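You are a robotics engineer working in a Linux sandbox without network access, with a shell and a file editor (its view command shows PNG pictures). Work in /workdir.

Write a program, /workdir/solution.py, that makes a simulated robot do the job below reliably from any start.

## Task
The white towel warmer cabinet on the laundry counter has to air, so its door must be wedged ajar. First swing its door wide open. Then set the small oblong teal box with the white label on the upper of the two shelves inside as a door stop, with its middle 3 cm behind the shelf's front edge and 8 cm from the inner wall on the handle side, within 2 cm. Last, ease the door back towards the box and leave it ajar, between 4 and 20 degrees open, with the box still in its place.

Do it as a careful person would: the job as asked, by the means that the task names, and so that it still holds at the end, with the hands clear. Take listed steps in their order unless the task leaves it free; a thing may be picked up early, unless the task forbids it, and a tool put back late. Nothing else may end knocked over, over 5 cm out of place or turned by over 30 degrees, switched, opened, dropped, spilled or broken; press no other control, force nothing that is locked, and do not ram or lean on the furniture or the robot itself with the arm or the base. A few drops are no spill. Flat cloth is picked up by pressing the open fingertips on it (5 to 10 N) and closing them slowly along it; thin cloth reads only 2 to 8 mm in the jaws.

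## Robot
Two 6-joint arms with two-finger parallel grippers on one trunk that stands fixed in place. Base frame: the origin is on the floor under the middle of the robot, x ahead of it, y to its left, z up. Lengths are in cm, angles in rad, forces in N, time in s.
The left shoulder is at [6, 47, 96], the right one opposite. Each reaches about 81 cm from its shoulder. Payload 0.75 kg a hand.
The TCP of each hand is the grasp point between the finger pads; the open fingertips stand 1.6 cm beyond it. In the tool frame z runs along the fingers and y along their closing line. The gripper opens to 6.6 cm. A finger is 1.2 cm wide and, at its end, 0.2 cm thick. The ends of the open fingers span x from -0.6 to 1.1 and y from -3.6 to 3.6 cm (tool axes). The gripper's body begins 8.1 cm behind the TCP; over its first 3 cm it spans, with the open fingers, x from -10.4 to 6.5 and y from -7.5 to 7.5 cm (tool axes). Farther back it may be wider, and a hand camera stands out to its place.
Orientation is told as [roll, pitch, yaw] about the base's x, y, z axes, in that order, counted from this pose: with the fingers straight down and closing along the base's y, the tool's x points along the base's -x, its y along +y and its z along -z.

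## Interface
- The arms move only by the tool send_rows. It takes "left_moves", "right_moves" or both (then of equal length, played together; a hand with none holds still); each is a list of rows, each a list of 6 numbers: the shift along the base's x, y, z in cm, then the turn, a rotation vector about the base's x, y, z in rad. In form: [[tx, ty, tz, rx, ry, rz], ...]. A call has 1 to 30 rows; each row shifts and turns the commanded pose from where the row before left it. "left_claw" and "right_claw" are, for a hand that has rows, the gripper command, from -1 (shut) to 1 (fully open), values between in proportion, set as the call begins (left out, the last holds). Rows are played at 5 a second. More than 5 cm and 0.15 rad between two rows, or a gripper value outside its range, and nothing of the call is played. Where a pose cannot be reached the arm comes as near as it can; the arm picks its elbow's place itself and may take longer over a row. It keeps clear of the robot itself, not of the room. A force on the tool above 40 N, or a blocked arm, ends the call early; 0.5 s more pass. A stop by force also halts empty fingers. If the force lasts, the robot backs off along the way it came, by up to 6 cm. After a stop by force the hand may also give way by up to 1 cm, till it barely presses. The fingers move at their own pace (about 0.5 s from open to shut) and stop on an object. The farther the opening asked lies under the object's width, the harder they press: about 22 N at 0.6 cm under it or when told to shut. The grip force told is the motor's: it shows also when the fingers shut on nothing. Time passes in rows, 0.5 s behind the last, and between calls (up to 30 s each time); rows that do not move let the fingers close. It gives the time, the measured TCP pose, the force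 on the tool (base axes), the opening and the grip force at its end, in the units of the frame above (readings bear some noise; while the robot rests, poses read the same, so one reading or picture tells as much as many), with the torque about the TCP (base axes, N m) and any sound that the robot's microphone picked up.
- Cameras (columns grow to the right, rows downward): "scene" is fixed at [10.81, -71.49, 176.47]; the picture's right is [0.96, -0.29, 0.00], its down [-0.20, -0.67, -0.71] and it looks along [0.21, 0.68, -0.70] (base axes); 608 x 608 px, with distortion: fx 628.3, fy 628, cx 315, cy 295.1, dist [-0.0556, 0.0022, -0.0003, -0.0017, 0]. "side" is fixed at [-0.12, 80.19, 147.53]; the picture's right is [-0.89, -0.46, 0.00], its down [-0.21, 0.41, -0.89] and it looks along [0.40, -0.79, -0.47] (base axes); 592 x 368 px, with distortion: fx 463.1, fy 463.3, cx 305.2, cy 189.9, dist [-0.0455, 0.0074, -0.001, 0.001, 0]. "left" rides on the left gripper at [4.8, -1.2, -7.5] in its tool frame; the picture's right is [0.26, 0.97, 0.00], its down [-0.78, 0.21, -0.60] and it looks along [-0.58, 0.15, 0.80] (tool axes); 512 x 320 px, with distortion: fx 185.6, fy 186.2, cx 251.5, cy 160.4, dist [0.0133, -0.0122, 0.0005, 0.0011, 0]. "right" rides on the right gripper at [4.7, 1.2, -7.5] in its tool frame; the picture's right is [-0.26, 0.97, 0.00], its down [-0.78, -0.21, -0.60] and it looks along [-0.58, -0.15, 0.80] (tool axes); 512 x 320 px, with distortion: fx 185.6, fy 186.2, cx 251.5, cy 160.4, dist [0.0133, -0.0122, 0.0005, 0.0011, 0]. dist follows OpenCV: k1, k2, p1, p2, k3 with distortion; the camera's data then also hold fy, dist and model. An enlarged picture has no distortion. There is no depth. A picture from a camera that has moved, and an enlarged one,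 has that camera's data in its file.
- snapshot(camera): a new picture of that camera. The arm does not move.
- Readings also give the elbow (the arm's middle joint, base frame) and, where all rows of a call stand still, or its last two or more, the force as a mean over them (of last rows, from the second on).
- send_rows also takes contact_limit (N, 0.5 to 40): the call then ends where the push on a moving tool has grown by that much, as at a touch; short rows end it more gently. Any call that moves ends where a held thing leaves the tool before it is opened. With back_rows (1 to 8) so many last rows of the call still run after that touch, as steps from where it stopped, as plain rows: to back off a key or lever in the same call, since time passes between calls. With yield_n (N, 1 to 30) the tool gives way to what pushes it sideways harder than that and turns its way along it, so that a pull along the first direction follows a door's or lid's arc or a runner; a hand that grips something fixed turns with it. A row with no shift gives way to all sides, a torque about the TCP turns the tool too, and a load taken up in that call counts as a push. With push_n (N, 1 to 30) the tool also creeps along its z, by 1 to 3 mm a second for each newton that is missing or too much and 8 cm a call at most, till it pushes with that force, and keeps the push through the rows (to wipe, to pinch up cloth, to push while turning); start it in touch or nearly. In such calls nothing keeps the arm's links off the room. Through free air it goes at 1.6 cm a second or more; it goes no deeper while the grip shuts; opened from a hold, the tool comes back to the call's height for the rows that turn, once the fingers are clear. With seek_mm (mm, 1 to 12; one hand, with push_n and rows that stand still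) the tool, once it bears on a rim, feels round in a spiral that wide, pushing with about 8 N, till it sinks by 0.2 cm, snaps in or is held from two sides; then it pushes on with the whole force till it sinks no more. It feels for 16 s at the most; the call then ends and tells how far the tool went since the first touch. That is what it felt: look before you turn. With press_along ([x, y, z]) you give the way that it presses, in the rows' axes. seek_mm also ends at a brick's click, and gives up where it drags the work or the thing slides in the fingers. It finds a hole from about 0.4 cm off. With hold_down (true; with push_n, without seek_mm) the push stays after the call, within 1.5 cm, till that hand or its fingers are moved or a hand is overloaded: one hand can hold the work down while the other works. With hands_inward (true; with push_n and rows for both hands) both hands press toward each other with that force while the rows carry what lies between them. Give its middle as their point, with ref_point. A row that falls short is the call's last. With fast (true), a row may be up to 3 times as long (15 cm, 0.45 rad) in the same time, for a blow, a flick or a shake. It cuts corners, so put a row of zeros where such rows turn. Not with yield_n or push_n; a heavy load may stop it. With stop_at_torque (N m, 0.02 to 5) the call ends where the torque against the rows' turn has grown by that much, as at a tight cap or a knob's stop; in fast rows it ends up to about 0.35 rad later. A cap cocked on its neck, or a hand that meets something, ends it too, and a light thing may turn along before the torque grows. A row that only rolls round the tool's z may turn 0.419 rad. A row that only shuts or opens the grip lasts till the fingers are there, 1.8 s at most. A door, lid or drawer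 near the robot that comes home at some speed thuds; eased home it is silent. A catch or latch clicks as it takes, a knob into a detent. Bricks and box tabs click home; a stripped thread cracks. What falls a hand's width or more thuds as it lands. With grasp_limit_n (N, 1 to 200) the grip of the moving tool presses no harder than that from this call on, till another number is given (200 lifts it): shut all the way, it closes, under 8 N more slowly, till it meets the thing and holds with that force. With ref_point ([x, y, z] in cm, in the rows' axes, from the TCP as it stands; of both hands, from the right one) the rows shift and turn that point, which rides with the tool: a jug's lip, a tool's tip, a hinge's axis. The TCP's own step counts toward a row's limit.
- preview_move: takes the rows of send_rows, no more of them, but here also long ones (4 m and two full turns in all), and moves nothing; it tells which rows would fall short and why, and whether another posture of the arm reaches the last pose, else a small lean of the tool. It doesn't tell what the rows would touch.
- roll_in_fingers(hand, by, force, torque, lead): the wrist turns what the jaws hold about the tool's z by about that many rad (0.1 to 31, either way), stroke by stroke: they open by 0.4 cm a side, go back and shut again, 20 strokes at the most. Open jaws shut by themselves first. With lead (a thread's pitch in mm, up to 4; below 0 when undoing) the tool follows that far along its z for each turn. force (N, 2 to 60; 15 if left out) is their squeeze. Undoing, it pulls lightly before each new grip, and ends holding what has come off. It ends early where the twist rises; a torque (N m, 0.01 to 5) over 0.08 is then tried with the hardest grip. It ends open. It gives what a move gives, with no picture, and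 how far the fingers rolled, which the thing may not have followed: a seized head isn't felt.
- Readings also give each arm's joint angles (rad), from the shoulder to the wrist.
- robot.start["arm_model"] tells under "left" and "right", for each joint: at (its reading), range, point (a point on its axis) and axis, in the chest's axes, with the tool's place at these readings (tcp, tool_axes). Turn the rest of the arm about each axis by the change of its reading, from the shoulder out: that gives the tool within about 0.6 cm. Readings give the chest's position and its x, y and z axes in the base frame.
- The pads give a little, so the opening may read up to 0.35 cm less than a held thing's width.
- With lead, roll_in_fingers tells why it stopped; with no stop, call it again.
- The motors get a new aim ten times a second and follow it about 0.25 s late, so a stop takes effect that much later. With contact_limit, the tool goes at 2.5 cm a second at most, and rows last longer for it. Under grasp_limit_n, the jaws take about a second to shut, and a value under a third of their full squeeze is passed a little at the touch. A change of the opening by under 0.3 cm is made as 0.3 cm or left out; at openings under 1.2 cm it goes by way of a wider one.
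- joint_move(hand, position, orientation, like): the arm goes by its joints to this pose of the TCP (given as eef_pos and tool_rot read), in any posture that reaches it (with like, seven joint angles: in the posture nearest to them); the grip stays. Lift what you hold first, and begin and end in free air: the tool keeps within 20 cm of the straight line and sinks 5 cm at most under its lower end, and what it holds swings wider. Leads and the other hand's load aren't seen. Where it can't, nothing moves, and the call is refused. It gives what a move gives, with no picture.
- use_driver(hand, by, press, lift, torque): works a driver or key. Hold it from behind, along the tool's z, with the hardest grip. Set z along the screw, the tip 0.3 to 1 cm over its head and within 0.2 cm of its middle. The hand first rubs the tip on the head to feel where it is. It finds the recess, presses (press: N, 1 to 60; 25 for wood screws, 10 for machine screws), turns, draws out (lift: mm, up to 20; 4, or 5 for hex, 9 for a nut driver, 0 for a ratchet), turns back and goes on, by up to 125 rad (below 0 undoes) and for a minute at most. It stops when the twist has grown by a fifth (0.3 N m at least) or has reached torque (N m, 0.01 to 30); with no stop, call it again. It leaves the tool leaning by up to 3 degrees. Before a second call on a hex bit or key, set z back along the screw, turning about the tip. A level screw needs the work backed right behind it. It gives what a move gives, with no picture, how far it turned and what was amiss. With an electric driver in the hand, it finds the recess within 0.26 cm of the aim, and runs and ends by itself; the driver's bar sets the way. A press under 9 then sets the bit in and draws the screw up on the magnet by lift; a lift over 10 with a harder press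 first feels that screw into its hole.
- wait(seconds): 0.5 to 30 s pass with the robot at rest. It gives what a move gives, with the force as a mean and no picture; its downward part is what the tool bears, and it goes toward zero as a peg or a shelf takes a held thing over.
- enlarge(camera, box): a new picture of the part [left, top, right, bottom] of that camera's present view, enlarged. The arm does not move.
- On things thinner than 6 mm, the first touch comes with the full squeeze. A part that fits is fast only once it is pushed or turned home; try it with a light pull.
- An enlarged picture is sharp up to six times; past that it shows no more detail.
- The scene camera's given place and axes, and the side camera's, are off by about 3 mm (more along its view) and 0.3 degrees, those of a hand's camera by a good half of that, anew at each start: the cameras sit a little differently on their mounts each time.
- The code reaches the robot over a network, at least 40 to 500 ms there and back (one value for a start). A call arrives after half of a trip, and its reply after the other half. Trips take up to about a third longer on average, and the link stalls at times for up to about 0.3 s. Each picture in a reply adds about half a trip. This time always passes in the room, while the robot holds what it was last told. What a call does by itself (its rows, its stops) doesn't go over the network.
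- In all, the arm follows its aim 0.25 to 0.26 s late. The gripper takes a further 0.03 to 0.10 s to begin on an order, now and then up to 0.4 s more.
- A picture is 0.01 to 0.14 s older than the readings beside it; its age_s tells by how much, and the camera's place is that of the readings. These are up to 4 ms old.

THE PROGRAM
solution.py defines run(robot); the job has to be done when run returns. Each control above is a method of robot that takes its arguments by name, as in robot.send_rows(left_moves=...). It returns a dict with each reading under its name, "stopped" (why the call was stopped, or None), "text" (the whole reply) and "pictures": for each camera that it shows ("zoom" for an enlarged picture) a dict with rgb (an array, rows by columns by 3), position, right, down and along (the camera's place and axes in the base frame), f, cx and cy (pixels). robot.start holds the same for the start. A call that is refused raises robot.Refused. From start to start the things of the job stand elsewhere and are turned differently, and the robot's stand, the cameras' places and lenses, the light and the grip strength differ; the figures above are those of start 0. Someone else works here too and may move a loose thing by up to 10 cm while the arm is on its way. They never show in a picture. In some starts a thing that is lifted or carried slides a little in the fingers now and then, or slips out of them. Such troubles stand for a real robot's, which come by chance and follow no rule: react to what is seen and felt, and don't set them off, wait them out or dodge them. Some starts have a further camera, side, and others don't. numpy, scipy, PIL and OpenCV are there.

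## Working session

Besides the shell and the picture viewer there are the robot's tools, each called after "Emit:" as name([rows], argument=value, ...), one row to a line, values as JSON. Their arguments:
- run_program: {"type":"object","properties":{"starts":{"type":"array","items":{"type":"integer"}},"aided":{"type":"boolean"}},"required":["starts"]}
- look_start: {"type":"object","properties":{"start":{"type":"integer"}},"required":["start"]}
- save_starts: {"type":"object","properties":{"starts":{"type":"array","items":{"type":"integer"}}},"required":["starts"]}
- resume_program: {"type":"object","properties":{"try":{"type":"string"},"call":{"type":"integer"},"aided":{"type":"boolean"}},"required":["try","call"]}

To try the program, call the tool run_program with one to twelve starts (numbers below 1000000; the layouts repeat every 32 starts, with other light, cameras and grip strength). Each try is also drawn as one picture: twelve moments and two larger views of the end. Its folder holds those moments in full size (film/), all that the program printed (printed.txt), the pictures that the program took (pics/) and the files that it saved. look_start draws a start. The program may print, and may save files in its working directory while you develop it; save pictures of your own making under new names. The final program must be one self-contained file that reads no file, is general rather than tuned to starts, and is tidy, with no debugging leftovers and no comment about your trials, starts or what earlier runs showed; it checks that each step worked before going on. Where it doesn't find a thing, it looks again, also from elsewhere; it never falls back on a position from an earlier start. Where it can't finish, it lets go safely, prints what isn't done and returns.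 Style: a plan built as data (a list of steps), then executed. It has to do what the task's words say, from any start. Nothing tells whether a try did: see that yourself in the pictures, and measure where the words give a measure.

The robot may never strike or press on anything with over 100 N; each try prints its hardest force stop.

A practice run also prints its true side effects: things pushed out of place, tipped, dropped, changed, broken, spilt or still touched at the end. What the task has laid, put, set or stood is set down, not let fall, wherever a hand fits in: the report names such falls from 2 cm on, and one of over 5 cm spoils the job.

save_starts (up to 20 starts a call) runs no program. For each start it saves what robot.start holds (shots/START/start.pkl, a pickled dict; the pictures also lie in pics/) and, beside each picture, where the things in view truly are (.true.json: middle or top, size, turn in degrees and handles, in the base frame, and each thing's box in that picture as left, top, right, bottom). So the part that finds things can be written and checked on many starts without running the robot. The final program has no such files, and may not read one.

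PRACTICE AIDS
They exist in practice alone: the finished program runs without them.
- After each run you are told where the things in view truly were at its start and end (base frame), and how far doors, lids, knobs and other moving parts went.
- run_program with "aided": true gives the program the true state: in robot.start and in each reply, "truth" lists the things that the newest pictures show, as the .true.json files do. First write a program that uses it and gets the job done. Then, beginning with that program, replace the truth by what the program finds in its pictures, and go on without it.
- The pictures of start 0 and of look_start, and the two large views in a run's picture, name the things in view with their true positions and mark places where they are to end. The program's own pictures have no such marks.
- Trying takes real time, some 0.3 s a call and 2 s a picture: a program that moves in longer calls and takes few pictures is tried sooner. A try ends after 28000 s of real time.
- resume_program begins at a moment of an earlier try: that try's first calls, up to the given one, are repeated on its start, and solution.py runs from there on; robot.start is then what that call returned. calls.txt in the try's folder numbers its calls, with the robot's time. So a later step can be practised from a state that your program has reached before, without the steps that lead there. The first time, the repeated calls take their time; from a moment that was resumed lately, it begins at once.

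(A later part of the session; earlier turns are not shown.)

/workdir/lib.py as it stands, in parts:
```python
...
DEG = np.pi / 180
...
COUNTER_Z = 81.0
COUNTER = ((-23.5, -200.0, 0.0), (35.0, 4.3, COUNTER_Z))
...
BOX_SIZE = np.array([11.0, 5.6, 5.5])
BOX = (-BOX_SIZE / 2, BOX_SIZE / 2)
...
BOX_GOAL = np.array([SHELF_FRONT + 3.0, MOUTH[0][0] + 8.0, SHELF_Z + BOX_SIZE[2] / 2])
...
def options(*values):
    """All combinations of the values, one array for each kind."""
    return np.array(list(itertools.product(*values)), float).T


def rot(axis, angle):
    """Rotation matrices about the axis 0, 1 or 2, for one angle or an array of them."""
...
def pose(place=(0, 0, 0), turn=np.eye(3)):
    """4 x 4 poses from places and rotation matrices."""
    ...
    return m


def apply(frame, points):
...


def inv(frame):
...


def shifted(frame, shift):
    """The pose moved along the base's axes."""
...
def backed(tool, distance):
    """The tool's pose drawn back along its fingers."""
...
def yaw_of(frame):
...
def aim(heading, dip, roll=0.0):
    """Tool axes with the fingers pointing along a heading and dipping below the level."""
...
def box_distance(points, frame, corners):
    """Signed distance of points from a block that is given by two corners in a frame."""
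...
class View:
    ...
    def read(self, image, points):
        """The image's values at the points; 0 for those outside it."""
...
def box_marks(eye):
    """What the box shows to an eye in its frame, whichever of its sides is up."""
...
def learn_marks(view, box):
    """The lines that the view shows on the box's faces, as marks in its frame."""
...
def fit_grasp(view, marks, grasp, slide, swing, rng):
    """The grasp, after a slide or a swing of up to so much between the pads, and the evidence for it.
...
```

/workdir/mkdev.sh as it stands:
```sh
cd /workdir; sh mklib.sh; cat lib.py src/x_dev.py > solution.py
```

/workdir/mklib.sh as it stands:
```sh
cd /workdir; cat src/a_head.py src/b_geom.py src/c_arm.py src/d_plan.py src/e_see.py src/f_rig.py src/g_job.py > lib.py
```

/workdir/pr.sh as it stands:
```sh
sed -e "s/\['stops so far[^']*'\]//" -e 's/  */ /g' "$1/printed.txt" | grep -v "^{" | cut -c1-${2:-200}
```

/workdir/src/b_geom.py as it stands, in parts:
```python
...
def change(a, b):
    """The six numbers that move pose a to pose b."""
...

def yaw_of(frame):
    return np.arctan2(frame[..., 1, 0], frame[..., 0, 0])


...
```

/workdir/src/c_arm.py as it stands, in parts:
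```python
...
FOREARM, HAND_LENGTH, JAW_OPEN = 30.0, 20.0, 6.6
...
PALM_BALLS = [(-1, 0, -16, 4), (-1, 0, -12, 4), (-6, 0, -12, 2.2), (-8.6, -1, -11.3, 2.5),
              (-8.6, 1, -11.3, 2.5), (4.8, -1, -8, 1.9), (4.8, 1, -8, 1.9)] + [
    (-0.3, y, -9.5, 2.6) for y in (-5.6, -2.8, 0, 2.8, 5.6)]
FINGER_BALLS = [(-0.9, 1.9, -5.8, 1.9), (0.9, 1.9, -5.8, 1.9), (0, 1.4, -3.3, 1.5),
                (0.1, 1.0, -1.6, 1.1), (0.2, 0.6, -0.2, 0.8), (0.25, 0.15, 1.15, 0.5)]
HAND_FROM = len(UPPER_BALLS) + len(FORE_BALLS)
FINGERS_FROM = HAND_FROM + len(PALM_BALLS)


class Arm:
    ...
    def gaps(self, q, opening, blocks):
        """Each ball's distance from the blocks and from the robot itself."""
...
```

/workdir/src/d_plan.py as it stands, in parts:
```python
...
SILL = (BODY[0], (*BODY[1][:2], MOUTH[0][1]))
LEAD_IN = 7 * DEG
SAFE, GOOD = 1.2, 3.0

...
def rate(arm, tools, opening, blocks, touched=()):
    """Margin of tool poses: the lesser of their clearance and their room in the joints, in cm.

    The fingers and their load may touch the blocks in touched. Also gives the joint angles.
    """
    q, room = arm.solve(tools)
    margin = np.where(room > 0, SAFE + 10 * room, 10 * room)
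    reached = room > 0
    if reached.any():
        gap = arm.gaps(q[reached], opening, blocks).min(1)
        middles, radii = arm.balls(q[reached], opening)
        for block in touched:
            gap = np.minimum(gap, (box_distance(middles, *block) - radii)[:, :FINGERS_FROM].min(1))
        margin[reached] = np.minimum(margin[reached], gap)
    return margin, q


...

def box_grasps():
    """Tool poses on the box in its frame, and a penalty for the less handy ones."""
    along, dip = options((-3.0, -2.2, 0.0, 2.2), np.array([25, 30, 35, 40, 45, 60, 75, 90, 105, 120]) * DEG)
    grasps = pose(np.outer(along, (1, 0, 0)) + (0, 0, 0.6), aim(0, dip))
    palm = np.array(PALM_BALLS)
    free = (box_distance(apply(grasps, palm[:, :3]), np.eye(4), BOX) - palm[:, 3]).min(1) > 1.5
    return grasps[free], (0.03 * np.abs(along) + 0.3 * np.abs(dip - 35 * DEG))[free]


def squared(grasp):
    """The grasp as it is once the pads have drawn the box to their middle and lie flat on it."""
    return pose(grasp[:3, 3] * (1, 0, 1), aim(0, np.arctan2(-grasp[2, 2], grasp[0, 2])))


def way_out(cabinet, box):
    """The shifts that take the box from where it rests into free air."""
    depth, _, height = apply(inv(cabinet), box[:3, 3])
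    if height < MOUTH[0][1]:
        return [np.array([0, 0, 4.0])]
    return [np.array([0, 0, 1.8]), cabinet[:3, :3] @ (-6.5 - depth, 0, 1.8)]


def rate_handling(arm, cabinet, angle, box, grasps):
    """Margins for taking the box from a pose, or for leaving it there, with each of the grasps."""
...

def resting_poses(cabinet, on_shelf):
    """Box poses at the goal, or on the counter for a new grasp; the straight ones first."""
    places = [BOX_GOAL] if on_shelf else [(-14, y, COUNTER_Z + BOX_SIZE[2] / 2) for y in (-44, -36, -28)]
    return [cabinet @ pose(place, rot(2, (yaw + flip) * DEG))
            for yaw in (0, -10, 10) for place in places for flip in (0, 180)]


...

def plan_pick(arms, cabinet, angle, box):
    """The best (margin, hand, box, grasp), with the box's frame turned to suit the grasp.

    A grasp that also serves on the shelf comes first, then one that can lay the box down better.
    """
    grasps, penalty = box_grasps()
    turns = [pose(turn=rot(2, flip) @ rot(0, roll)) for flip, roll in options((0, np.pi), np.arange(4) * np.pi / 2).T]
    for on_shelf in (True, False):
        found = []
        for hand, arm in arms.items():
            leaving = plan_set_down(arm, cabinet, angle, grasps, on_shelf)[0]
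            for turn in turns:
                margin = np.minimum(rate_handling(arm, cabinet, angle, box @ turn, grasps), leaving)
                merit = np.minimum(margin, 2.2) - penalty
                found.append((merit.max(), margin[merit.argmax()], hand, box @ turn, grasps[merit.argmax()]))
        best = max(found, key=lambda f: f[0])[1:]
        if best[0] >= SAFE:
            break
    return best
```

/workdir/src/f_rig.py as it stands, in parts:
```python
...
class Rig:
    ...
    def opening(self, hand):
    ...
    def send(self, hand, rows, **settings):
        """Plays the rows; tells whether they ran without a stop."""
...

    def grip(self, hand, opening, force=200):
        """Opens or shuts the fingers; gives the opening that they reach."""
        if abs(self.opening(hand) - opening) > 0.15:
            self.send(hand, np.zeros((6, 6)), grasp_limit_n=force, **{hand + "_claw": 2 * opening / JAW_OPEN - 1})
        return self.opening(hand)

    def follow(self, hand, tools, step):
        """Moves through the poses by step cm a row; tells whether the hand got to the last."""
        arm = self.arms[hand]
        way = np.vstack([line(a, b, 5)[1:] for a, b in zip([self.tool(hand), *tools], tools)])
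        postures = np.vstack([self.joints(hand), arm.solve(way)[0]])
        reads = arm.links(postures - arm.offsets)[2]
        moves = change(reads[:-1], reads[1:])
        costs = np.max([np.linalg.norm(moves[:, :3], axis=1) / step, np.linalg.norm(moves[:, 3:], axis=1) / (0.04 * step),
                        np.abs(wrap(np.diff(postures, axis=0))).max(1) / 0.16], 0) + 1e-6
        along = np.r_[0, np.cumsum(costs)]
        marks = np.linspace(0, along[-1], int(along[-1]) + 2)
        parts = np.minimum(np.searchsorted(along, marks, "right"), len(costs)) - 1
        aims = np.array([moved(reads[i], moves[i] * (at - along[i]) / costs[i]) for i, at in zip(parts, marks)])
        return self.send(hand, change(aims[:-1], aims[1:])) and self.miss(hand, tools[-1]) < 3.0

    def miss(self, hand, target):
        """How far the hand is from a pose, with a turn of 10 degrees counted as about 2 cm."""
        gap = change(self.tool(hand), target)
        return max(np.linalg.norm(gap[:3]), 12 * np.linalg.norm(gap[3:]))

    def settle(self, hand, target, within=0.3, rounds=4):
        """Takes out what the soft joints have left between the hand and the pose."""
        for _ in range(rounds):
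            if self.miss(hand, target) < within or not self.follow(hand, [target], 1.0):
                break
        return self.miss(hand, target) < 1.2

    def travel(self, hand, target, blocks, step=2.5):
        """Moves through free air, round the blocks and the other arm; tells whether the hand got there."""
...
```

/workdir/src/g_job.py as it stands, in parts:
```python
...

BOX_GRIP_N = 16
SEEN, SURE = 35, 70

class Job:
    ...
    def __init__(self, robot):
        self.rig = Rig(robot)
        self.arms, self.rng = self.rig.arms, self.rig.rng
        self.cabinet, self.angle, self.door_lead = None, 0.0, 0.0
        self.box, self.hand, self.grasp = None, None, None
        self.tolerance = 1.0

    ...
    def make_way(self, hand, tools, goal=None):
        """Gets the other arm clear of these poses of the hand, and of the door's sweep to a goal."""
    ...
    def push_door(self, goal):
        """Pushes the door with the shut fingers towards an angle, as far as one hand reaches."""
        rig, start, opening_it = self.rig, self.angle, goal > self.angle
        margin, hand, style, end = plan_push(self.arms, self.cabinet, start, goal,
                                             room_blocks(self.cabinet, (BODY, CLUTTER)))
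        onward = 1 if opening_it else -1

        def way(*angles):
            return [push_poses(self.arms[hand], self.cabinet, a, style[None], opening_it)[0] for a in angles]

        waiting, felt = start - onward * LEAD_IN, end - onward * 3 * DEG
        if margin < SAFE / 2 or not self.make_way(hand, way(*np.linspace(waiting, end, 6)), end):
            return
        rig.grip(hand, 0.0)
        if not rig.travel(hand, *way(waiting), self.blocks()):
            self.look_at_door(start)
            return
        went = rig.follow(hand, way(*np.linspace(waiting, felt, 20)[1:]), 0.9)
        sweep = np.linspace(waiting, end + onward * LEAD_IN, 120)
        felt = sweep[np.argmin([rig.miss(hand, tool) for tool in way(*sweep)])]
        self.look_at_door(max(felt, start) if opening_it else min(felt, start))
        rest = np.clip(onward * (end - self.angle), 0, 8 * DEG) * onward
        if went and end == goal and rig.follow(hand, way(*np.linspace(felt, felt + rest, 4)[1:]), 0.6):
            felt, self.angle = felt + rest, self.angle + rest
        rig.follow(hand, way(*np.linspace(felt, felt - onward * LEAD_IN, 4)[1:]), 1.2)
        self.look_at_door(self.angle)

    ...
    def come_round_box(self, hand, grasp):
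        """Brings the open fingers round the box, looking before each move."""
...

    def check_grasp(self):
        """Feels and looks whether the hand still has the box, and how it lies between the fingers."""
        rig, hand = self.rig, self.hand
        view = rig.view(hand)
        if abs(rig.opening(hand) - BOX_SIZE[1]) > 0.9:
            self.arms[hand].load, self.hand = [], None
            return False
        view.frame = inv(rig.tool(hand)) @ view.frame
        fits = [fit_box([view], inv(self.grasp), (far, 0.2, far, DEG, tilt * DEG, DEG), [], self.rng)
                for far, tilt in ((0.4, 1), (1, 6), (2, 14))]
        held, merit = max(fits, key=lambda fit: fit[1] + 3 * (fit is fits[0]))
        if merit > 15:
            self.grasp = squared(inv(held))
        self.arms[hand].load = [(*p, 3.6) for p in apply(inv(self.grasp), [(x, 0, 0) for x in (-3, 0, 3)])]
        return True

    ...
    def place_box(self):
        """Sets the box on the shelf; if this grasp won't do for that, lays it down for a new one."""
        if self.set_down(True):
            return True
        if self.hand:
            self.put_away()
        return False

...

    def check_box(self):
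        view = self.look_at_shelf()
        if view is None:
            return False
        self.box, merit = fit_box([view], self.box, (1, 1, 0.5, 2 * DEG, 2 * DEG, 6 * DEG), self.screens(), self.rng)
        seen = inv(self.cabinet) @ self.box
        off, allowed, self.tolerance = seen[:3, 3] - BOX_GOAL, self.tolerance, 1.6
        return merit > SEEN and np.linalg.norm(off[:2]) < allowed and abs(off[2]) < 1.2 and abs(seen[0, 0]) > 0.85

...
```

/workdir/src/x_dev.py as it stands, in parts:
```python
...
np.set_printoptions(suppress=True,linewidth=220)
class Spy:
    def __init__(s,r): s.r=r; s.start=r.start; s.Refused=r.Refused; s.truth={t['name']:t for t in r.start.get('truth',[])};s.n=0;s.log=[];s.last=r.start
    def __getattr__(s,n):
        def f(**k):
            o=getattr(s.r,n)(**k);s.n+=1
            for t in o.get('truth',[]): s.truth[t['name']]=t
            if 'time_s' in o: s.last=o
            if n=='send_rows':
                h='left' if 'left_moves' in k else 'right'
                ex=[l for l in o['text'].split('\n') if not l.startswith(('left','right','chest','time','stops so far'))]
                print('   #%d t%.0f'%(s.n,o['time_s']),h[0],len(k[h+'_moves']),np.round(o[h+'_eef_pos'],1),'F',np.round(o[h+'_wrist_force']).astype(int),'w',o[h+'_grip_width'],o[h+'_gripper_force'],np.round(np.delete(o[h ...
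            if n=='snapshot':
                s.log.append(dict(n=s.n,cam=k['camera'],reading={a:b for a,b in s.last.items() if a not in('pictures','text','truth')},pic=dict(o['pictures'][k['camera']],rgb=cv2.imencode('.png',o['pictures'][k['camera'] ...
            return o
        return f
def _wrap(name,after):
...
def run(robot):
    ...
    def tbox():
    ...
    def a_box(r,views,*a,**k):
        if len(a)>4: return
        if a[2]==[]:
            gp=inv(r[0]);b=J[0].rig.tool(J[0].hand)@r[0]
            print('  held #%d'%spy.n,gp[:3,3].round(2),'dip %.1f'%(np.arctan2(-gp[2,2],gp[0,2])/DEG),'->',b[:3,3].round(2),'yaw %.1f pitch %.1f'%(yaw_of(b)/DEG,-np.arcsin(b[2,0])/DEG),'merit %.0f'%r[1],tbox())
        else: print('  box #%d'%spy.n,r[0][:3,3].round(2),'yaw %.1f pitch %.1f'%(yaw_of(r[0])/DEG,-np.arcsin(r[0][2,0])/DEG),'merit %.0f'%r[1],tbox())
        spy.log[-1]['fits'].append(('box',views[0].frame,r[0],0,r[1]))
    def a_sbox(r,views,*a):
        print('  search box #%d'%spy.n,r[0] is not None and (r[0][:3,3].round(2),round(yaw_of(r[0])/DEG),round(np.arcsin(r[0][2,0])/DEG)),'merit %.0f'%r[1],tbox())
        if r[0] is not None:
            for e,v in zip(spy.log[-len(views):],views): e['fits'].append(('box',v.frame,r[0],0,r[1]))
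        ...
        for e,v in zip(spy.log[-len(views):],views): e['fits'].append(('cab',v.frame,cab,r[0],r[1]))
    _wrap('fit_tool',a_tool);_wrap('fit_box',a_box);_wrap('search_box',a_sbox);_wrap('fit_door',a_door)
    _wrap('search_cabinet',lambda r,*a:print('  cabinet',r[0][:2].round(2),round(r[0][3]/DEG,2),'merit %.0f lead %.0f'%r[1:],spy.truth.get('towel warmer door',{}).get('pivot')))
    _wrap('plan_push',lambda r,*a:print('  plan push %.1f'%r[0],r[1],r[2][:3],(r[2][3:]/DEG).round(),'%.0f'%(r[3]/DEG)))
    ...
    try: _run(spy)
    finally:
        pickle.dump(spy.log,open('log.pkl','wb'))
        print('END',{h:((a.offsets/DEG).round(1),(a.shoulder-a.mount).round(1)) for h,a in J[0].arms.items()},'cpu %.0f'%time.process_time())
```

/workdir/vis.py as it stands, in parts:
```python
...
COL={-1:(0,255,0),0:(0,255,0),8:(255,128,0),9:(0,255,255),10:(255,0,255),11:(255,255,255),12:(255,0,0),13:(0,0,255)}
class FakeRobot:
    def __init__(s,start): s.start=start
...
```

```bash
cd /workdir && python - <<'E'
p='src/d_plan.py';s=open(p).read()
s=s.replace("gap = arm.gaps(q[reached], opening, blocks).min(1)","gap = arm.gaps(q[reached], opening, blocks)[:, :LOAD_FROM].min(1)")
s=s.replace("The fingers and their load may touch the blocks in touched.","The fingers may come near the blocks in touched; their load is left out.")
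old=s[s.index("def box_grasps():"):s.index("def squared")]
new='''def box_grasps():
    """Tool poses on the box in its frame, and a penalty for the shallow and the less handy ones."""
    along, up, dip = options((-3.0, -2.2, 0.0, 2.2), (-0.2, 0.6), np.r_[25:50:5, 60:121:15] * DEG)
    grasps = pose(np.stack([along, 0 * up, up], 1), aim(0, dip))
    palm = np.array(PALM_BALLS)
    free = (box_distance(apply(grasps, palm[:, :3]), np.eye(4), BOX) - palm[:, 3]).min(1) > 1.5
    return grasps[free], (0.03 * np.abs(along) + 0.3 * up + 0.3 * np.abs(dip - 32 * DEG))[free]


'''
s=s.replace(old,new)
s=s.replace("return [np.array([0, 0, 1.8]), cabinet[:3, :3] @ (-6.5 - depth, 0, 1.8)]","return [np.array([0, 0, 2.3]), cabinet[:3, :3] @ (-6.5 - depth, 0, 2.3)]")
old=s[s.index("def resting_poses("):s.index("def plan_pick(")]
new='''def resting_poses(cabinet, places):
    """Box poses at the places in the cabinet's frame; the straight ones first."""
    return np.array([cabinet @ pose(place, rot(2, (yaw + flip) * DEG))
                     for yaw in (0, -10, 10) for place in places for flip in (0, 180)])


def plan_set_down(arm, cabinet, angle, grasps, boxes):
    """For each grasp the best margin for leaving the box in one of the poses, and that pose."""
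    margins = np.array([rate_handling(arm, cabinet, angle, box, grasps) for box in boxes])
    best = np.argmax(np.minimum(margins, 2.0) - 0.3 * np.linspace(0, 1, len(boxes))[:, None], 0)
    return margins[best, np.arange(len(grasps))], boxes[best]


'''
s=s.replace(old,new)
s=s.replace("    for on_shelf in (True, False):\n","    for places in ([BOX_GOAL], COUNTER_PLACES):\n")
s=s.replace("plan_set_down(arm, cabinet, angle, grasps, on_shelf)[0]","plan_set_down(arm, cabinet, angle, grasps, resting_poses(cabinet, places))[0]")
s=s.replace("LEAD_IN = 7 * DEG\n","COUNTER_PLACES = [(-14, y, COUNTER_Z + BOX_SIZE[2] / 2) for y in (-44, -36, -28)]\nLEAD_IN = 7 * DEG\n")
open(p,'w').write(s)
p='src/c_arm.py';s=open(p).read()
s=s.replace("FINGERS_FROM = HAND_FROM + len(PALM_BALLS)\n","FINGERS_FROM = HAND_FROM + len(PALM_BALLS)\nLOAD_FROM = FINGERS_FROM + 2 * len(FINGER_BALLS)\n")
open(p,'w').write(s)
p='src/f_rig.py';s=open(p).read()
s=s.replace("def grip(self, hand, opening, force=200):","def grip(self, hand, opening):").replace("grasp_limit_n=force, ","")
open(p,'w').write(s)
p='src/g_job.py';s=open(p).read()
s=s.replace("BOX_GRIP_N = 16\n","")
s=s.replace("self.box, self.hand, self.grasp = None, None, None","self.box, self.hand, self.grasp, self.marks = None, None, None, None")
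old=s[s.index("    def check_grasp(self):"):s.index("    def check_box(self):")]
new='''    def view_of_load(self):
        """A view from the hand that holds the box, placed in the tool's frame."""
        view = self.rig.view(self.hand)
        view.frame = inv(self.rig.tool(self.hand)) @ view.frame
        return view

    def hold(self, hand, grasp):
        """Notes which hand has the box, if any, and how."""
        self.hand, self.grasp = hand, grasp
        for arm in self.arms.values():
            arm.load = [(*apply(inv(grasp), (x, 0, 0)), 3.6) for x in (-3, 0, 3)] if arm.hand == hand else []

    def check_grasp(self):
        """Feels and looks whether the hand still has the box, and how it lies between the fingers."""
        view = self.view_of_load()
        if abs(self.rig.opening(self.hand) - BOX_SIZE[1]) > 0.9:
            self.hold(None, None)
            return False
        grasp, merit = fit_grasp(view, self.marks, self.grasp, 4.0, 40 * DEG, self.rng)
        if merit > GLIMPSED:
            self.hold(self.hand, grasp)
        return merit > GLIMPSED

    def pick_box(self):
        rig = self.rig
        margin, hand, self.box, grasp = plan_pick(self.arms, self.cabinet, self.angle, self.box)
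        stations = np.array([backed(self.box @ grasp, d) for d in (14, 11, 9)])
        blocks = self.blocks(COUNTER) + [(self.box, BOX)]
        if margin < SAFE / 2 or not self.make_way(hand, [stations[0], self.box @ grasp]):
            return False
        rig.grip(hand, JAW_OPEN)
        station = stations[np.argmax(np.minimum(rate(self.arms[hand], stations, JAW_OPEN, blocks)[0], 2))]
        if not rig.travel(hand, station, blocks):
            return False
        if self.come_round_box(hand, grasp) and abs(rig.grip(hand, 0.0) - BOX_SIZE[1]) < 0.6:
            return self.lift_box(hand)
        rig.grip(hand, JAW_OPEN)
        rig.follow(hand, [station], 1.2)
        return False

    def lift_box(self, hand):
        """Learns how the gripped box looks and lifts it; puts it back if it then hangs by its edge."""
        tool = self.rig.tool(hand)
        self.hold(hand, squared(inv(self.box) @ tool))
        view = self.view_of_load()
        outline_marks = box_marks(apply(self.grasp, view.frame[:3, 3]))
        self.hold(hand, fit_grasp(view, outline_marks, self.grasp, 1.5, DEG, self.rng)[0])
        self.marks = learn_marks(view, inv(self.grasp))
        self.rig.follow(hand, [shifted(tool, shift) for shift in way_out(self.cabinet, self.box)], 1.0)
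        seen = self.check_grasp()
        if seen and box_distance(self.grasp[:3, 3], np.eye(4), BOX) < -1.1:
            return True
        if seen:
            self.set_down(self.box[None])
        self.put_away()
        return False

    def set_down(self, boxes):
        """Sets the held box down in the best of the poses, lets go and draws the hand back."""
        rig, hand = self.rig, self.hand

        def choose(poses):
            margins, best = plan_set_down(self.arms[hand], self.cabinet, self.angle, self.grasp[None], poses)
            return best[0] if margins[0] > SAFE / 2 else None

        box = choose(boxes)
        if box is None:
            return False
        *near, far = way_out(self.cabinet, box)
        outside = shifted(box, far) @ self.grasp
        went = self.make_way(hand, [box @ self.grasp, outside]) and rig.travel(hand, outside, self.blocks(COUNTER), 2.0)
        if not (self.check_grasp() and went):
            return False
        for shift, onward in itertools.pairwise([far, *near, (0, 0, 0.9), (0, 0, -0.3)]):
            if not (choose(box[None]) is not None and rig.settle(hand, shifted(box, shift) @ self.grasp, 0.5)):
                break
            went = rig.follow(hand, [shifted(box, onward) @ self.grasp], 1.0)
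            if onward[2] < 0:
                rig.settle(hand, shifted(box, onward) @ self.grasp, 0.5, 1)
                self.let_go()
                return True
            if not (self.check_grasp() and went):
                break
        rig.follow(hand, [outside], 1.0)
        return False

    def let_go(self):
        hand, self.box = self.hand, self.rig.tool(self.hand) @ inv(self.grasp)
        self.hold(None, None)
        self.rig.grip(hand, JAW_OPEN)
        self.rig.follow(hand, [backed(self.rig.tool(hand), 9)], 0.8)

    def put_away(self):
        """Frees the hand of the box without letting it fall: on the counter by sight, or else by feel."""
        if self.hand and self.check_grasp():
            self.set_down(resting_poses(self.cabinet, COUNTER_PLACES))
        if self.hand:
            self.rig.send(self.hand, np.tile([0, 0, -0.5, 0, 0, 0], (60, 1)), contact_limit=20)
            self.let_go()

    def place_box(self):
        """Sets the box on the shelf; if this grasp won't do for that, lays it down for a new one."""
        placed = self.set_down(resting_poses(self.cabinet, [BOX_GOAL]))
        self.put_away()
        return placed

'''
s=s.replace(old,new)
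s=s.replace("SEEN, SURE = 35, 70","GLIMPSED, SEEN, SURE = 15, 35, 70")
s=s.replace('''        if self.hand:
            self.put_away()
        if self.cabinet is not None:''','''        self.put_away()
        if self.cabinet is not None:''')
open(p,'w').write(s)
p='src/x_dev.py';s=open(p).read()
old=s[s.index("        if a[2]==[]:"):s.index("print('  box #%d'%spy.n,")]
s=s.replace(old,"        ")
s=s.replace("    def a_sbox(","""    def a_grasp(r,view,*a):
        gp=r[0];b=J[0].rig.tool(J[0].hand)@inv(gp)
        print('  held #%d'%spy.n,gp[:3,3].round(2),'dip %.1f'%(np.arctan2(-gp[2,2],gp[0,2])/DEG),'->',b[:3,3].round(2),'yaw %.1f pitch %.1f'%(yaw_of(b)/DEG,-np.arcsin(b[2,0])/DEG),'merit %.0f'%r[1],tbox())
        spy.log[-1]['fits'].append(('box',view.frame,inv(gp),0,r[1]))
    _wrap('fit_grasp',a_grasp)
    def a_sbox(""")
s=s.replace("        print('END',","        print('.'*1500+'\\n'*3+'END',")
open(p,'w').write(s)
E
python --version; sed -i "s/print('.'\*1500+'\\\\n'\*3+'END',/print('END',/" src/x_dev.py; grep -n "END" src/x_dev.py; sh mkdev.sh; python t9.py 2>&1 | tail -30
```

```text
Python 3.13.15
59:        print('END',{h:((a.offsets/DEG).round(1),(a.shoulder-a.mount).round(1)) for h,a in J[0].arms.items()},'cpu %.0f'%time.process_time())
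start 0 [59.9 44.8  0. ]
 pull [(0, np.float64(4.7), 'l'), (5, np.float64(4.7), 'l'), (9, np.float64(4.7), 'l'), (14, np.float64(4.7), 'l'), (18, np.float64(4.7), 'l'), (23, np.float64(4.3), 'l'), (28, np.float64(3.5), 'l'), (32, np.float64(3.3), 'l'), (37, np.float64(3.6), 'l'), (42, np.float64(3.6), 'l'), (46, np.float64(3.2), 'l'), (51, np.float64(3.2), 'l'), (55, np.float64(3.2), 'l'), (60, np.float64(3.2), 'l')]
  push from 22 3.2 right 56
  push from 30 4.5 right 56
  push from 40 4.0 right 59
  push from 50 3.0 left 96
  push from 60 3.5 left 96
Traceback (most recent call last):
  File "/workdir/t9.py", line 10, in <module>
    for h in HANDS: print(' shelf',h,[(x[0,3],round(np.arctan2(-x[2,2],x[0,2])/DEG),round(m,1)) for x,m in zip(gr,plan_set_down(g.arms[h],cab,WIDE,gr,True)[0]) if m>0])
                                                                                                                  ~~~~~~~~~~~~~^^^^^^^^^^^^^^^^^^^^^^^^^^^^
  File "/workdir/lib.py", line 474, in plan_set_down
    margins = np.array([rate_handling(arm, cabinet, angle, box, grasps) for box in boxes])
                                                                                   ^^^^^
TypeError: 'bool' object is not iterable
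```

```bash
cd /workdir && python - <<'E'
p='src/x_dev.py';s=open(p).read()
s=s.replace("class Spy:","""import builtins
_dbg=open('debug.txt','w') if __name__!='solution' else None
def print(*a):
    builtins.print(*a,file=_dbg,flush=True)
    if str(a[0]).startswith(('did','NOT','refused')): builtins.print(*a)
class Spy:""",1)
open(p,'w').write(s)
E
sed -i 's/printed.txt/debug.txt/' pr.sh; sh mkdev.sh
```

```text
(no output)
```

Emit:
run_program(starts=[26,8,1,29], aided=true)

```text
start 26: the program ran to its end; ended at 217 s after 111 calls; force stops 0; side effects: none; picture: runs/016_start26/film.png
truly, at the start (base frame, cm): towel warmer door middle [61.3, -1.1, 100.9], turned to 0.0 degrees (shut 0.0, open 110.0); slide box middle [43.2, -25.0, 83.7], turned -90.0 degrees; towel warmer switch middle [61.4, -16.0, 84.4], turned to -7.0 degrees (shut -7.0, open 7.0)
truly, at the end (base frame, cm): towel warmer door middle [57.2, -1.0, 100.9], turned to 11.4 degrees (shut 0.0, open 110.0); slide box middle [66.6, -11.4, 103.5], turned -89.0 degrees; towel warmer switch middle [61.4, -16.0, 84.4], turned to -7.0 degrees (shut -7.0, open 7.0)
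truly, parts that move: towel warmer door turns from 0 (shut) to 110 (open) degrees: 0 at the start, 0 to 96.2 on the way, 11.4 at the end; towel warmer switch turns from -7 (shut) to 7 (open) degrees: -7 at the start, -7 to -7 on the way, -7 at the end; cleaning top drawer slides from 0 (shut) to 360 (open) mm: 0 at the start, 0 to 0 on the way, 0 at the end
did not work: set the box on the upper shelf

start 8: the program ran to its end; ended at 156 s after 81 calls; force stops 0; side effects: none; picture: runs/016_start8/film.png
truly, at the start (base frame, cm): towel warmer door middle [66.3, 23.9, 100.9], turned to 0.0 degrees (shut 0.0, open 110.0); slide box middle [49.1, -2.7, 83.7], turned -90.0 degrees
truly, at the end (base frame, cm): towel warmer door middle [62.2, 24.0, 100.9], turned to 11.3 degrees (shut 0.0, open 110.0); slide box middle [71.9, 13.9, 103.5], turned -90.0 degrees; top towel warmer shelf top [80.8, 24.0, 100.8], turned -90.0 degrees
truly, parts that move: towel warmer door turns from 0 (shut) to 110 (open) degrees: 0 at the start, 0 to 97.4 on the way, 11.3 at the end; towel warmer switch turns from -7 (shut) to 7 (open) degrees: -7 at the start, -7 to -7 on the way, -7 at the end; cleaning top drawer slides from 0 (shut) to 360 (open) mm: 0 at the start, 0 to 0 on the way, 0 at the end

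start 1: the program ran to its end; ended at 258 s after 120 calls; force stops 0; side effects: none; picture: runs/016_start1/film.png
truly, at the start (base frame, cm): towel warmer door middle [66.3, -6.1, 100.9], turned to 0.0 degrees (shut 0.0, open 110.0); slide box middle [48.3, -30.3, 83.7], turned -90.0 degrees
truly, at the end (base frame, cm): towel warmer door middle [62.3, -6.0, 100.9], turned to 11.0 degrees (shut 0.0, open 110.0); slide box middle [72.1, -16.3, 103.5], turned -91.0 degrees
truly, parts that move: towel warmer door turns from 0 (shut) to 110 (open) degrees: 0 at the start, 0 to 96.8 on the way, 11 at the end; towel warmer switch turns from -7 (shut) to 7 (open) degrees: -7 at the start, -7 to -7 on the way, -7 at the end; cleaning top drawer slides from 0 (shut) to 360 (open) mm: 0 at the start, 0 to 0 on the way, 0 at the end
did not work: set the box on the upper shelf

start 29: the program ran to its end; ended at 167 s after 84 calls; force stops 0; side effects: none; picture: runs/016_start29/film.png
truly, at the start (base frame, cm): towel warmer door middle [61.3, 23.9, 100.9], turned to 0.0 degrees (shut 0.0, open 110.0); slide box middle [43.6, -0.5, 83.7], turned -90.0 degrees
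truly, at the end (base frame, cm): towel warmer door middle [57.8, 24.0, 100.9], turned to 9.7 degrees (shut 0.0, open 110.0); slide box middle [66.9, 14.0, 103.5], turned -90.0 degrees; top towel warmer shelf top [75.8, 24.0, 100.8], turned -90.0 degrees
truly, parts that move: towel warmer door turns from 0 (shut) to 110 (open) degrees: 0 at the start, 0 to 95.2 on the way, 9.7 at the end; towel warmer switch turns from -7 (shut) to 7 (open) degrees: -7 at the start, -7 to -7 on the way, -7 at the end; cleaning top drawer slides from 0 (shut) to 360 (open) mm: 0 at the start, 0 to 0 on the way, 0 at the end
did not work: pick up the box
```

```bash
cd /workdir && for s in 26 1; do echo == $s; sh pr.sh runs/016_start$s 170 | awk '/plan pick/{p=1} p{print} /did not work/{exit}' | grep -v "look #"; done; echo == 29;  sh pr.sh runs/016_start29 170 | awk '{print} /did not work/{exit}' | cut -c1-130
```

```text
== 26
 plan pick 2.4 right [-3. 0. 0.6] dip 30
 #34 t75 r 12 [ 28.7 -27.6 92.6] F [2 2 5] w 6.56 0.1 [ 1.3 -0.1 2.6 -1.4 1. 2.4] 
 box #35 [ 43.27 -25.71 83.4 ] yaw -0.3 pitch -0.3 merit 87 ([43.2, -25.0, 83.7], -90.0, 0)
 #36 t79 r 7 [ 32.8 -27.5 88.1] F [-6 -7 6] w 6.56 0.1 [ 1.1 0.1 2.6 -1.6 1. 2.6] 
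 box #37 [ 43.2 -25.75 83.58] yaw -0.2 pitch -0.3 merit 68 ([43.2, -25.0, 83.7], -90.0, 0)
 #38 t81 r 4 [ 35.8 -27.1 87. ] F [-7 -7 6] w 6.56 0.1 [ 1. 0.2 2.5 -1.7 0.9 2.6] 
 box #39 [ 43.01 -25.75 83.53] yaw -0.1 pitch -0.1 merit 61 ([43.2, -25.0, 83.7], -90.0, 0)
 #40 t85 r 6 [ 38.3 -27.2 85.5] F [-7 -8 7] w 6.56 0.1 [ 0.9 0.3 2.5 -1.9 0.9 2.7] 
 #41 t87 r 6 [ 41. -27.1 83.9] F [-8 -6 6] w 6.56 0.1 [ 0.9 0.4 2.4 -1.9 0.9 2.7] 
 #42 t89 r 6 [ 41.2 -27.1 83.9] F [-7 -6 6] w 5.54 31.6 [ 0.9 0.4 2.4 -1.9 0.9 2.7] 
 held #43 [-2.71 0. 0.33] dip 29.7 -> [ 42.77 -25.48 83.76] yaw -0.1 pitch 0.2 merit 28 ([43.3, -25.0, 83.8], -90.0, 0)
 #44 t91 r 4 [ 41. -27.2 86.6] F [ 2 5 -12] w 5.54 32.4 [ 0.9 0.3 2.4 -1.8 0.8 2.5] 
 held #45 [-2.75 0. 0.3 ] dip 30.0 -> [ 42.68 -25.73 86.57] yaw -0.2 pitch 0.9 merit 55 ([43.2, -25.2, 86.6], -90.0, 1)
done: pick up the box
 #46 t95 r 13 [ 45.6 -20.6 94.6] F [-2 -3 -1] w 0.0 24.8 [ 0.9 0.2 2. -1.4 0.8 2. ] ['stopped in row 6 (right hand): the held thing left the tool; the commanded pose is n
did not work: set the box on the upper shelf
== 1
 plan pick 1.7 right [-3. -0. -0.2] dip 35
 #33 t82 r 12 [ 33.8 -31.2 91. ] F [ 6 7 -4] w 6.58 0.1 [ 0.9 -0.2 2.6 -1.5 0.7 2.3] 
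 box #34 [ 49.27 -29.66 83.75] yaw 0.2 pitch -0.4 merit 87 ([48.3, -30.3, 83.7], -90.0, 0)
 #35 t85 r 5 [ 37. -31.2 88.6] F [-8 -5 5] w 6.58 0.0 [ 0.8 -0. 2.6 -1.8 0.6 2.5] 
 box #36 [ 49.24 -29.58 83.82] yaw 0.6 pitch -0.9 merit 81 ([48.3, -30.3, 83.7], -90.0, 0)
 #37 t89 r 4 [ 39.7 -31. 86.5] F [-7 -6 7] w 6.58 0.0 [ 0.7 0.1 2.5 -2. 0.6 2.6] 
 box #38 [ 49.26 -29.53 83.9 ] yaw 0.5 pitch -1.0 merit 69 ([48.3, -30.3, 83.7], -90.0, 0)
 #39 t92 r 6 [ 42.5 -31.1 84.9] F [-9 -4 7] w 6.58 0.1 [ 0.7 0.2 2.4 -2.1 0.6 2.7] 
 #40 t94 r 6 [ 45.1 -31. 83.1] F [-9 -5 6] w 6.58 0.0 [ 0.6 0.3 2.4 -2.2 0.6 2.7] 
 #41 t96 r 6 [ 45.3 -31. 83.1] F [-7 -4 4] w 5.52 33.0 [ 0.6 0.3 2.4 -2.2 0.6 2.7] 
 held #42 [-2.72 0. -0.19] dip 34.3 -> [ 49.12 -29.41 83.83] yaw 0.7 pitch -0.2 merit 25 ([48.4, -30.2, 83.8], -90.0, 0)
 #43 t99 r 4 [ 45.1 -31. 85.5] F [ 3 5 -13] w 5.52 33.6 [ 0.6 0.2 2.4 -2.1 0.5 2.5] 
 held #44 [-2.7 0. -0.27] dip 34.8 -> [ 48.87 -29.58 86.3 ] yaw 0.7 pitch 0.8 merit 58 ([48.1, -30.4, 86.2], -90.0, 1)
done: pick up the box
 #45 t104 r 14 [ 56.1 -16. 106. ] F [-12 -13 -5] w 5.52 33.2 [ 0.7 0.3 1.4 -0.9 0.8 1.2] 
 held #46 [-2.69 -0. -0.23] dip 35.1 -> [ 59.09 -15.16 106.54] yaw -0.2 pitch -1.2 merit 58 ([58.7, -16.0, 106.5], -90.0, 2)
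 #47 t106 r 1 [ 55.9 -16. 105.9] F [-3 -4 0] w 5.52 32.4 [ 0.7 0.3 1.4 -0.8 0.8 1.2] 
 #48 t107 r 1 [ 55.8 -16. 105.5] F [2 1 3] w 5.52 33.1 [ 0.7 0.3 1.4 -0.8 0.8 1.2] 
 #49 t111 r 14 [ 69.2 -15.8 104.9] F [-26 -17 -8] w 5.52 32.9 [ 0.6 0.9 0.5 -0.5 1. 0.7] 
 held #50 [-2.73 -0. -0.23] dip 35.2 -> [ 72. -14.92 105.02] yaw 0.3 pitch 0.8 merit 52 ([71.7, -15.8, 105.0], -90.0, 1)
 #51 t113 r 1 [ 69.4 -16. 105.3] F [-23 -14 -8] w 5.52 33.1 [ 0.6 0.9 0.5 -0.5 1. 0.7] 
 #52 t114 r 2 [ 69.6 -16. 103.4] F [26 18 7] w 5.52 32.8 [ 0.6 0.9 0.6 -0.6 0.9 0.7] 
 held #53 [-2.68 0. -0.18] dip 36.4 -> [ 72.44 -15.18 103.47] yaw -0.2 pitch -0.7 merit 52 ([72.0, -16.0, 103.6], -90.0, 1)
 #54 t119 r 15 [ 55.8 -15.9 105.1] F [17 13 0] w 5.52 33.7 [ 0.7 0.4 1.4 -0.8 0.8 1.2] 
 held #55 [-2.62 0. -0.11] dip 36.5 -> [ 58.85 -15.05 105.4 ] yaw 0.2 pitch -1.2 merit 56 ([58.4, -16.0, 105.4], -90.0, 1)
 #56 t124 r 13 [ 47. -30. 89.2] F [ 6 5 -3] w 5.52 32.6 [ 0.6 0.2 2.3 -1.9 0.5 2.3] 
 held #57 [-2.78 0. -0.1 ] dip 30.8 -> [ 50.87 -28.83 89.68] yaw -0.0 pitch 4.3 merit 55 ([50.1, -29.6, 89.4], -90.0, 6)
 #58 t127 r 3 [ 47.6 -30. 87.8] F [ 2 -2 5] w 5.52 33.1 [ 0.6 0.3 2.3 -2.1 0.6 2.6] 
 #59 t128 r 1 [ 47.4 -30.1 86.9] F [-2 -4 4] w 5.52 33.1 [ 0.6 0.3 2.3 -2.1 0.6 2.6] 
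 #60 t129 r 3 [ 47.4 -30. 84. ] F [-3 -2 8] w 5.52 32.9 [ 0.6 0.4 2.3 -2.2 0.6 2.7] 
 held #61 [-2.77 -0. -0.09] dip 29.7 -> [ 51.15 -28.42 84.59] yaw 0.5 pitch 1.4 merit 57 ([50.5, -29.2, 84.5], -90.0, 2)
 #62 t132 r 2 [ 47.6 -30.2 83.1] F [-8 -6 11] w 5.52 32.8 [ 0.6 0.4 2.3 -2.2 0.7 2.8] 
 #63 t135 r 6 [ 47.7 -30.2 83.1] F [-1 1 -1] w 6.61 0.1 [ 0.6 0.4 2.3 -2.2 0.7 2.8] 
 #64 t138 r 12 [ 40. -30.1 86.3] F [ 8 6 -11] w 6.61 0.1 [ 0.8 0.2 2.5 -2. 0.8 2.7] 
did not work: set the box on the upper shelf
== 29
 cabinet [60.6 44.41] 0.67 merit 258 lead 258 [59.9, 44.8, 98.0]
done: find the cabinet
 #3 t10 l 30 [ 23.8 35. 123.2] F [ -5 4 -10] w 6.6 0.1 [ 0.1 -0.8 1.8 0.6 1.5 -0.1] 
 #4 t14 l 17 [ 44.2 5.9 113.5] F [-13 21 -10] w 6.6 0.0 [ 1. 0.5 0.8 -0.7 1.5 1. ] 
 look #5 [ 0.19 -0.83 -0.63] [-2.6 0.1 0.9] merit 126
 #6 t17 l 4 [ 48.6 6.3 110.6] F [ 1 -4 7] w 6.6 0.1 [ 1. 0.5 0.8 -0.7 1.3 1. ] 
 look #7 [-0.07 0.21 0.6 ] [-0.4 0.1 -0. ] merit 93
 #8 t19 l 4 [ 52. 6.7 106.3] F [ 2 -5 7] w 6.6 0.0 [ 0.9 0.6 0.9 -0.7 1.2 1. ] 
 look #9 [-0.26 -0. 0.03] [ 0.1 -1.1 0.3] merit 68
 #10 t21 l 3 [ 54.5 6.8 103.4] F [-19 22 -6] w 6.6 0.0 [ 0.9 0.7 0.8 -0.6 1.2 0.9] 
 #11 t22 l 4 [ 57. 6.9 101.4] F [-19 19 -6] w 6.6 0.2 [ 0.8 0.8 0.7 -0.6 1.2 0.9] 
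 #12 t24 l 6 [ 57.1 6.6 101.4] F [-20 20 -2] w 0.77 29.9 [ 0.8 0.8 0.7 -0.6 1.1 0.9] 
 #13 t27 l 11 [ 51.9 7.3 101.4] F [ 9 -13 7] w 0.77 30.3 [ 0.9 0.5 1.2 -0.7 0.9 1. ] 
 #14 t34 l 30 [ 24.9 28.7 100.8] F [ 11 -11 -1] w 0.77 29.4 [ 0.5 -0.7 2.5 0.6 0.8 -1. ] 
 #15 t36 l 6 [ 24.9 28.8 101.2] F [ 6 -2 1] w 6.55 0.0 [ 0.4 -0.7 2.5 0.6 0.8 -1. ] 
 #16 t38 l 6 [ 22.6 33.2 106. ] F [ 3 -4 -8] w 6.55 0.0 [ 0.2 -0.9 2.4 0.6 1.2 -1.1] 
 door #18 62.5 lead 70 expected 60.5 true 60.9
done: pull the door open by its handle
 plan push 3.5 left [ 39. 111.5 0.6] [ 50. 90. -90.] 96
 #19 t42 l 6 [ 22.7 33.2 106.3] F [ 1 1 -5] w 0.0 20.8 [ 0.2 -0.9 2.4 0.6 1.2 -1. ] 
 #20 t49 l 30 [ 32. 19.6 117.3] F [ -9 8 -12] w 0.0 20.3 [ 0.7 -0.2 1.5 0.3 1.4 1. ] 
 #21 t52 l 14 [ 31.2 18.8 112. ] F [-10 13 -12] w 0.0 20.7 [ 0.8 0.1 1.2 -0. 1.8 2.4] 
 #22 t59 l 30 [ 21.3 42.1 112. ] F [ 8 -4 6] w 0.0 20.7 [ 0.3 -0.6 1.9 -0. 1.9 1.8] 
 door #24 94.0 lead 90 expected 92.6 true 92.6
 #25 t61 l 3 [ 20.8 43.8 111.7] F [ 8 -3 10] w 0.0 20.7 [ 0.2 -0.6 1.9 -0. 1.9 1.7] 
 #26 t63 l 5 [ 21.2 39. 111.6] F [-7 5 -8] w 0.0 20.1 [ 0.5 -0.6 1.9 -0. 1.8 1.9] 
 door #28 96.5 lead 91 expected 96.0 true 95.2
done: swing the door wide open
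 #29 t66 l 6 [ 21.2 38.8 111.7] F [-3 4 -3] w 6.58 0.1 [ 0.5 -0.6 1.9 -0. 1.8 1.9] 
 #30 t70 l 17 [ 44.4 14.2 109.4] F [-9 12 -4] w 6.58 0.1 [ 1. 0.2 1.5 -0.8 1.1 1.2] 
 look #31 [-0.15 0.36 0.19] [-0.2 0.6 -0. ] merit 124
done: look at the shelf
 door #33 96.5 lead 109 expected 96.5 true 95.2
 search box #33 (array([44.17, -0.8 , 83.56]), -2, -1) merit 114 ([43.6, -0.5, 83.7], -90.0, 0)
done: find the box
 plan pick 2.5 left [-3. -0. -0.2] dip 30
 #34 t77 l 12 [29.7 0.3 91.2] F [-1 17 2] w 6.58 0.0 [ 1.4 0.6 1.6 -1.2 1.2 2. ] 
 look #35 [0.36 0.06 0.26] [0.4 1. 1. ] merit 100
 box #35 [45.16 -1.19 83.72] yaw 0.0 pitch -0.5 merit 77 ([43.6, -0.5, 83.7], -90.0, 0)
 #36 t80 l 6 [33.9 -1.1 88.6] F [-6 17 5] w 6.58 0.0 [ 1.4 0.7 1.4 -1.3 1.1 2. ] 
 look #37 [0.16 0.16 0.36] [-0.1 0.7 0.4] merit 108
 box #37 [46.31 -1.1 84.67] yaw 1.4 pitch -0.3 merit 29 ([46.6, -7.2, 83.7], -92.0, 0)
 #38 t82 l 5 [29.4 -0.3 89.6] F [ 2 -17 -8] w 6.58 0.0 [ 1.4 0.6 1.6 -1.2 1.2 2. ] 
did not work: pick up the box
```

```bash
cd /workdir && python - <<'E'
p='src/g_job.py';s=open(p).read()
old=s[s.index("    def set_down(self, boxes):"):s.index("    def let_go(self):")]
new='''    def set_down(self, boxes):
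        """Sets the held box down in the best of the poses, lets go and draws the hand back."""
        rig, hand, planned = self.rig, self.hand, self.grasp
        (margin,), (box,) = plan_set_down(self.arms[hand], self.cabinet, self.angle, planned[None], boxes)
        *near, far = way_out(self.cabinet, box)
        outside = shifted(box, far) @ planned

        def still_fit():
            return self.check_grasp() and (apart(planned, self.grasp) < 1.0 or rate_handling(
                self.arms[hand], self.cabinet, self.angle, box, self.grasp[None])[0] > 0)

        def reach(shift):
            went = rig.follow(hand, [shifted(box, shift) @ self.grasp], 1.0)
            return still_fit() and went and rig.settle(hand, shifted(box, shift) @ self.grasp, 0.5)

        if margin < SAFE / 2 or not self.make_way(hand, [box @ planned, outside]):
            return False
        went = rig.travel(hand, outside, self.blocks(COUNTER), 2.0)
        if not (still_fit() and went and rig.settle(hand, shifted(box, far) @ self.grasp, 0.6)):
            return False
        if not all(reach(shift) for shift in [*near, (0, 0, 0.9)]):
            rig.follow(hand, [shifted(rig.tool(hand), (0, 0, 1.5)), outside], 1.0)
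            return False
        rig.settle(hand, shifted(box, (0, 0, -0.3)) @ self.grasp, 0.45, 2)
        self.let_go()
        return True

'''
s=s.replace(old,new)
s=s.replace("rig.miss(hand, tool)","apart(rig.tool(hand), tool)")
open(p,'w').write(s)
p='src/f_rig.py';s=open(p).read()
old=s[s.index("    def miss(self"):s.index("    def settle(")]
s=s.replace(old,'')
s=s.replace("self.miss(hand, tools[-1])","apart(self.tool(hand), tools[-1])").replace("self.miss(hand, target)","apart(self.tool(hand), target)")
open(p,'w').write(s)
p='src/b_geom.py';s=open(p).read()
s=s.replace('''def yaw_of(frame):
    return np.arctan2(frame[..., 1, 0], frame[..., 0, 0])
''','''def apart(a, b):
    """How far two poses are apart, with a turn of 10 degrees counted as about 2 cm."""
    gap = change(a, b)
    return max(np.linalg.norm(gap[:3]), 12 * np.linalg.norm(gap[3:]))
''')
open(p,'w').write(s)
p='src/d_plan.py';s=open(p).read()
s=s.replace("options((-3.0, -2.2, 0.0, 2.2), (-0.2, 0.6)","options((-3.6, -3.0, -2.2, 0.0, 2.2), (-0.2, 0.6)")
open(p,'w').write(s)
p='src/x_dev.py';s=open(p).read()
s=s.replace("class Spy:","def yaw_of(f): return np.arctan2(f[1,0],f[0,0])\nclass Spy:",1)
open(p,'w').write(s)
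s=open('vis.py').read().replace("class FakeRobot","def yaw_of(f): return np.arctan2(f[1,0],f[0,0])\nclass FakeRobot");open('vis.py','w').write(s)
E
sh mkdev.sh
```

```text
(no output)
```

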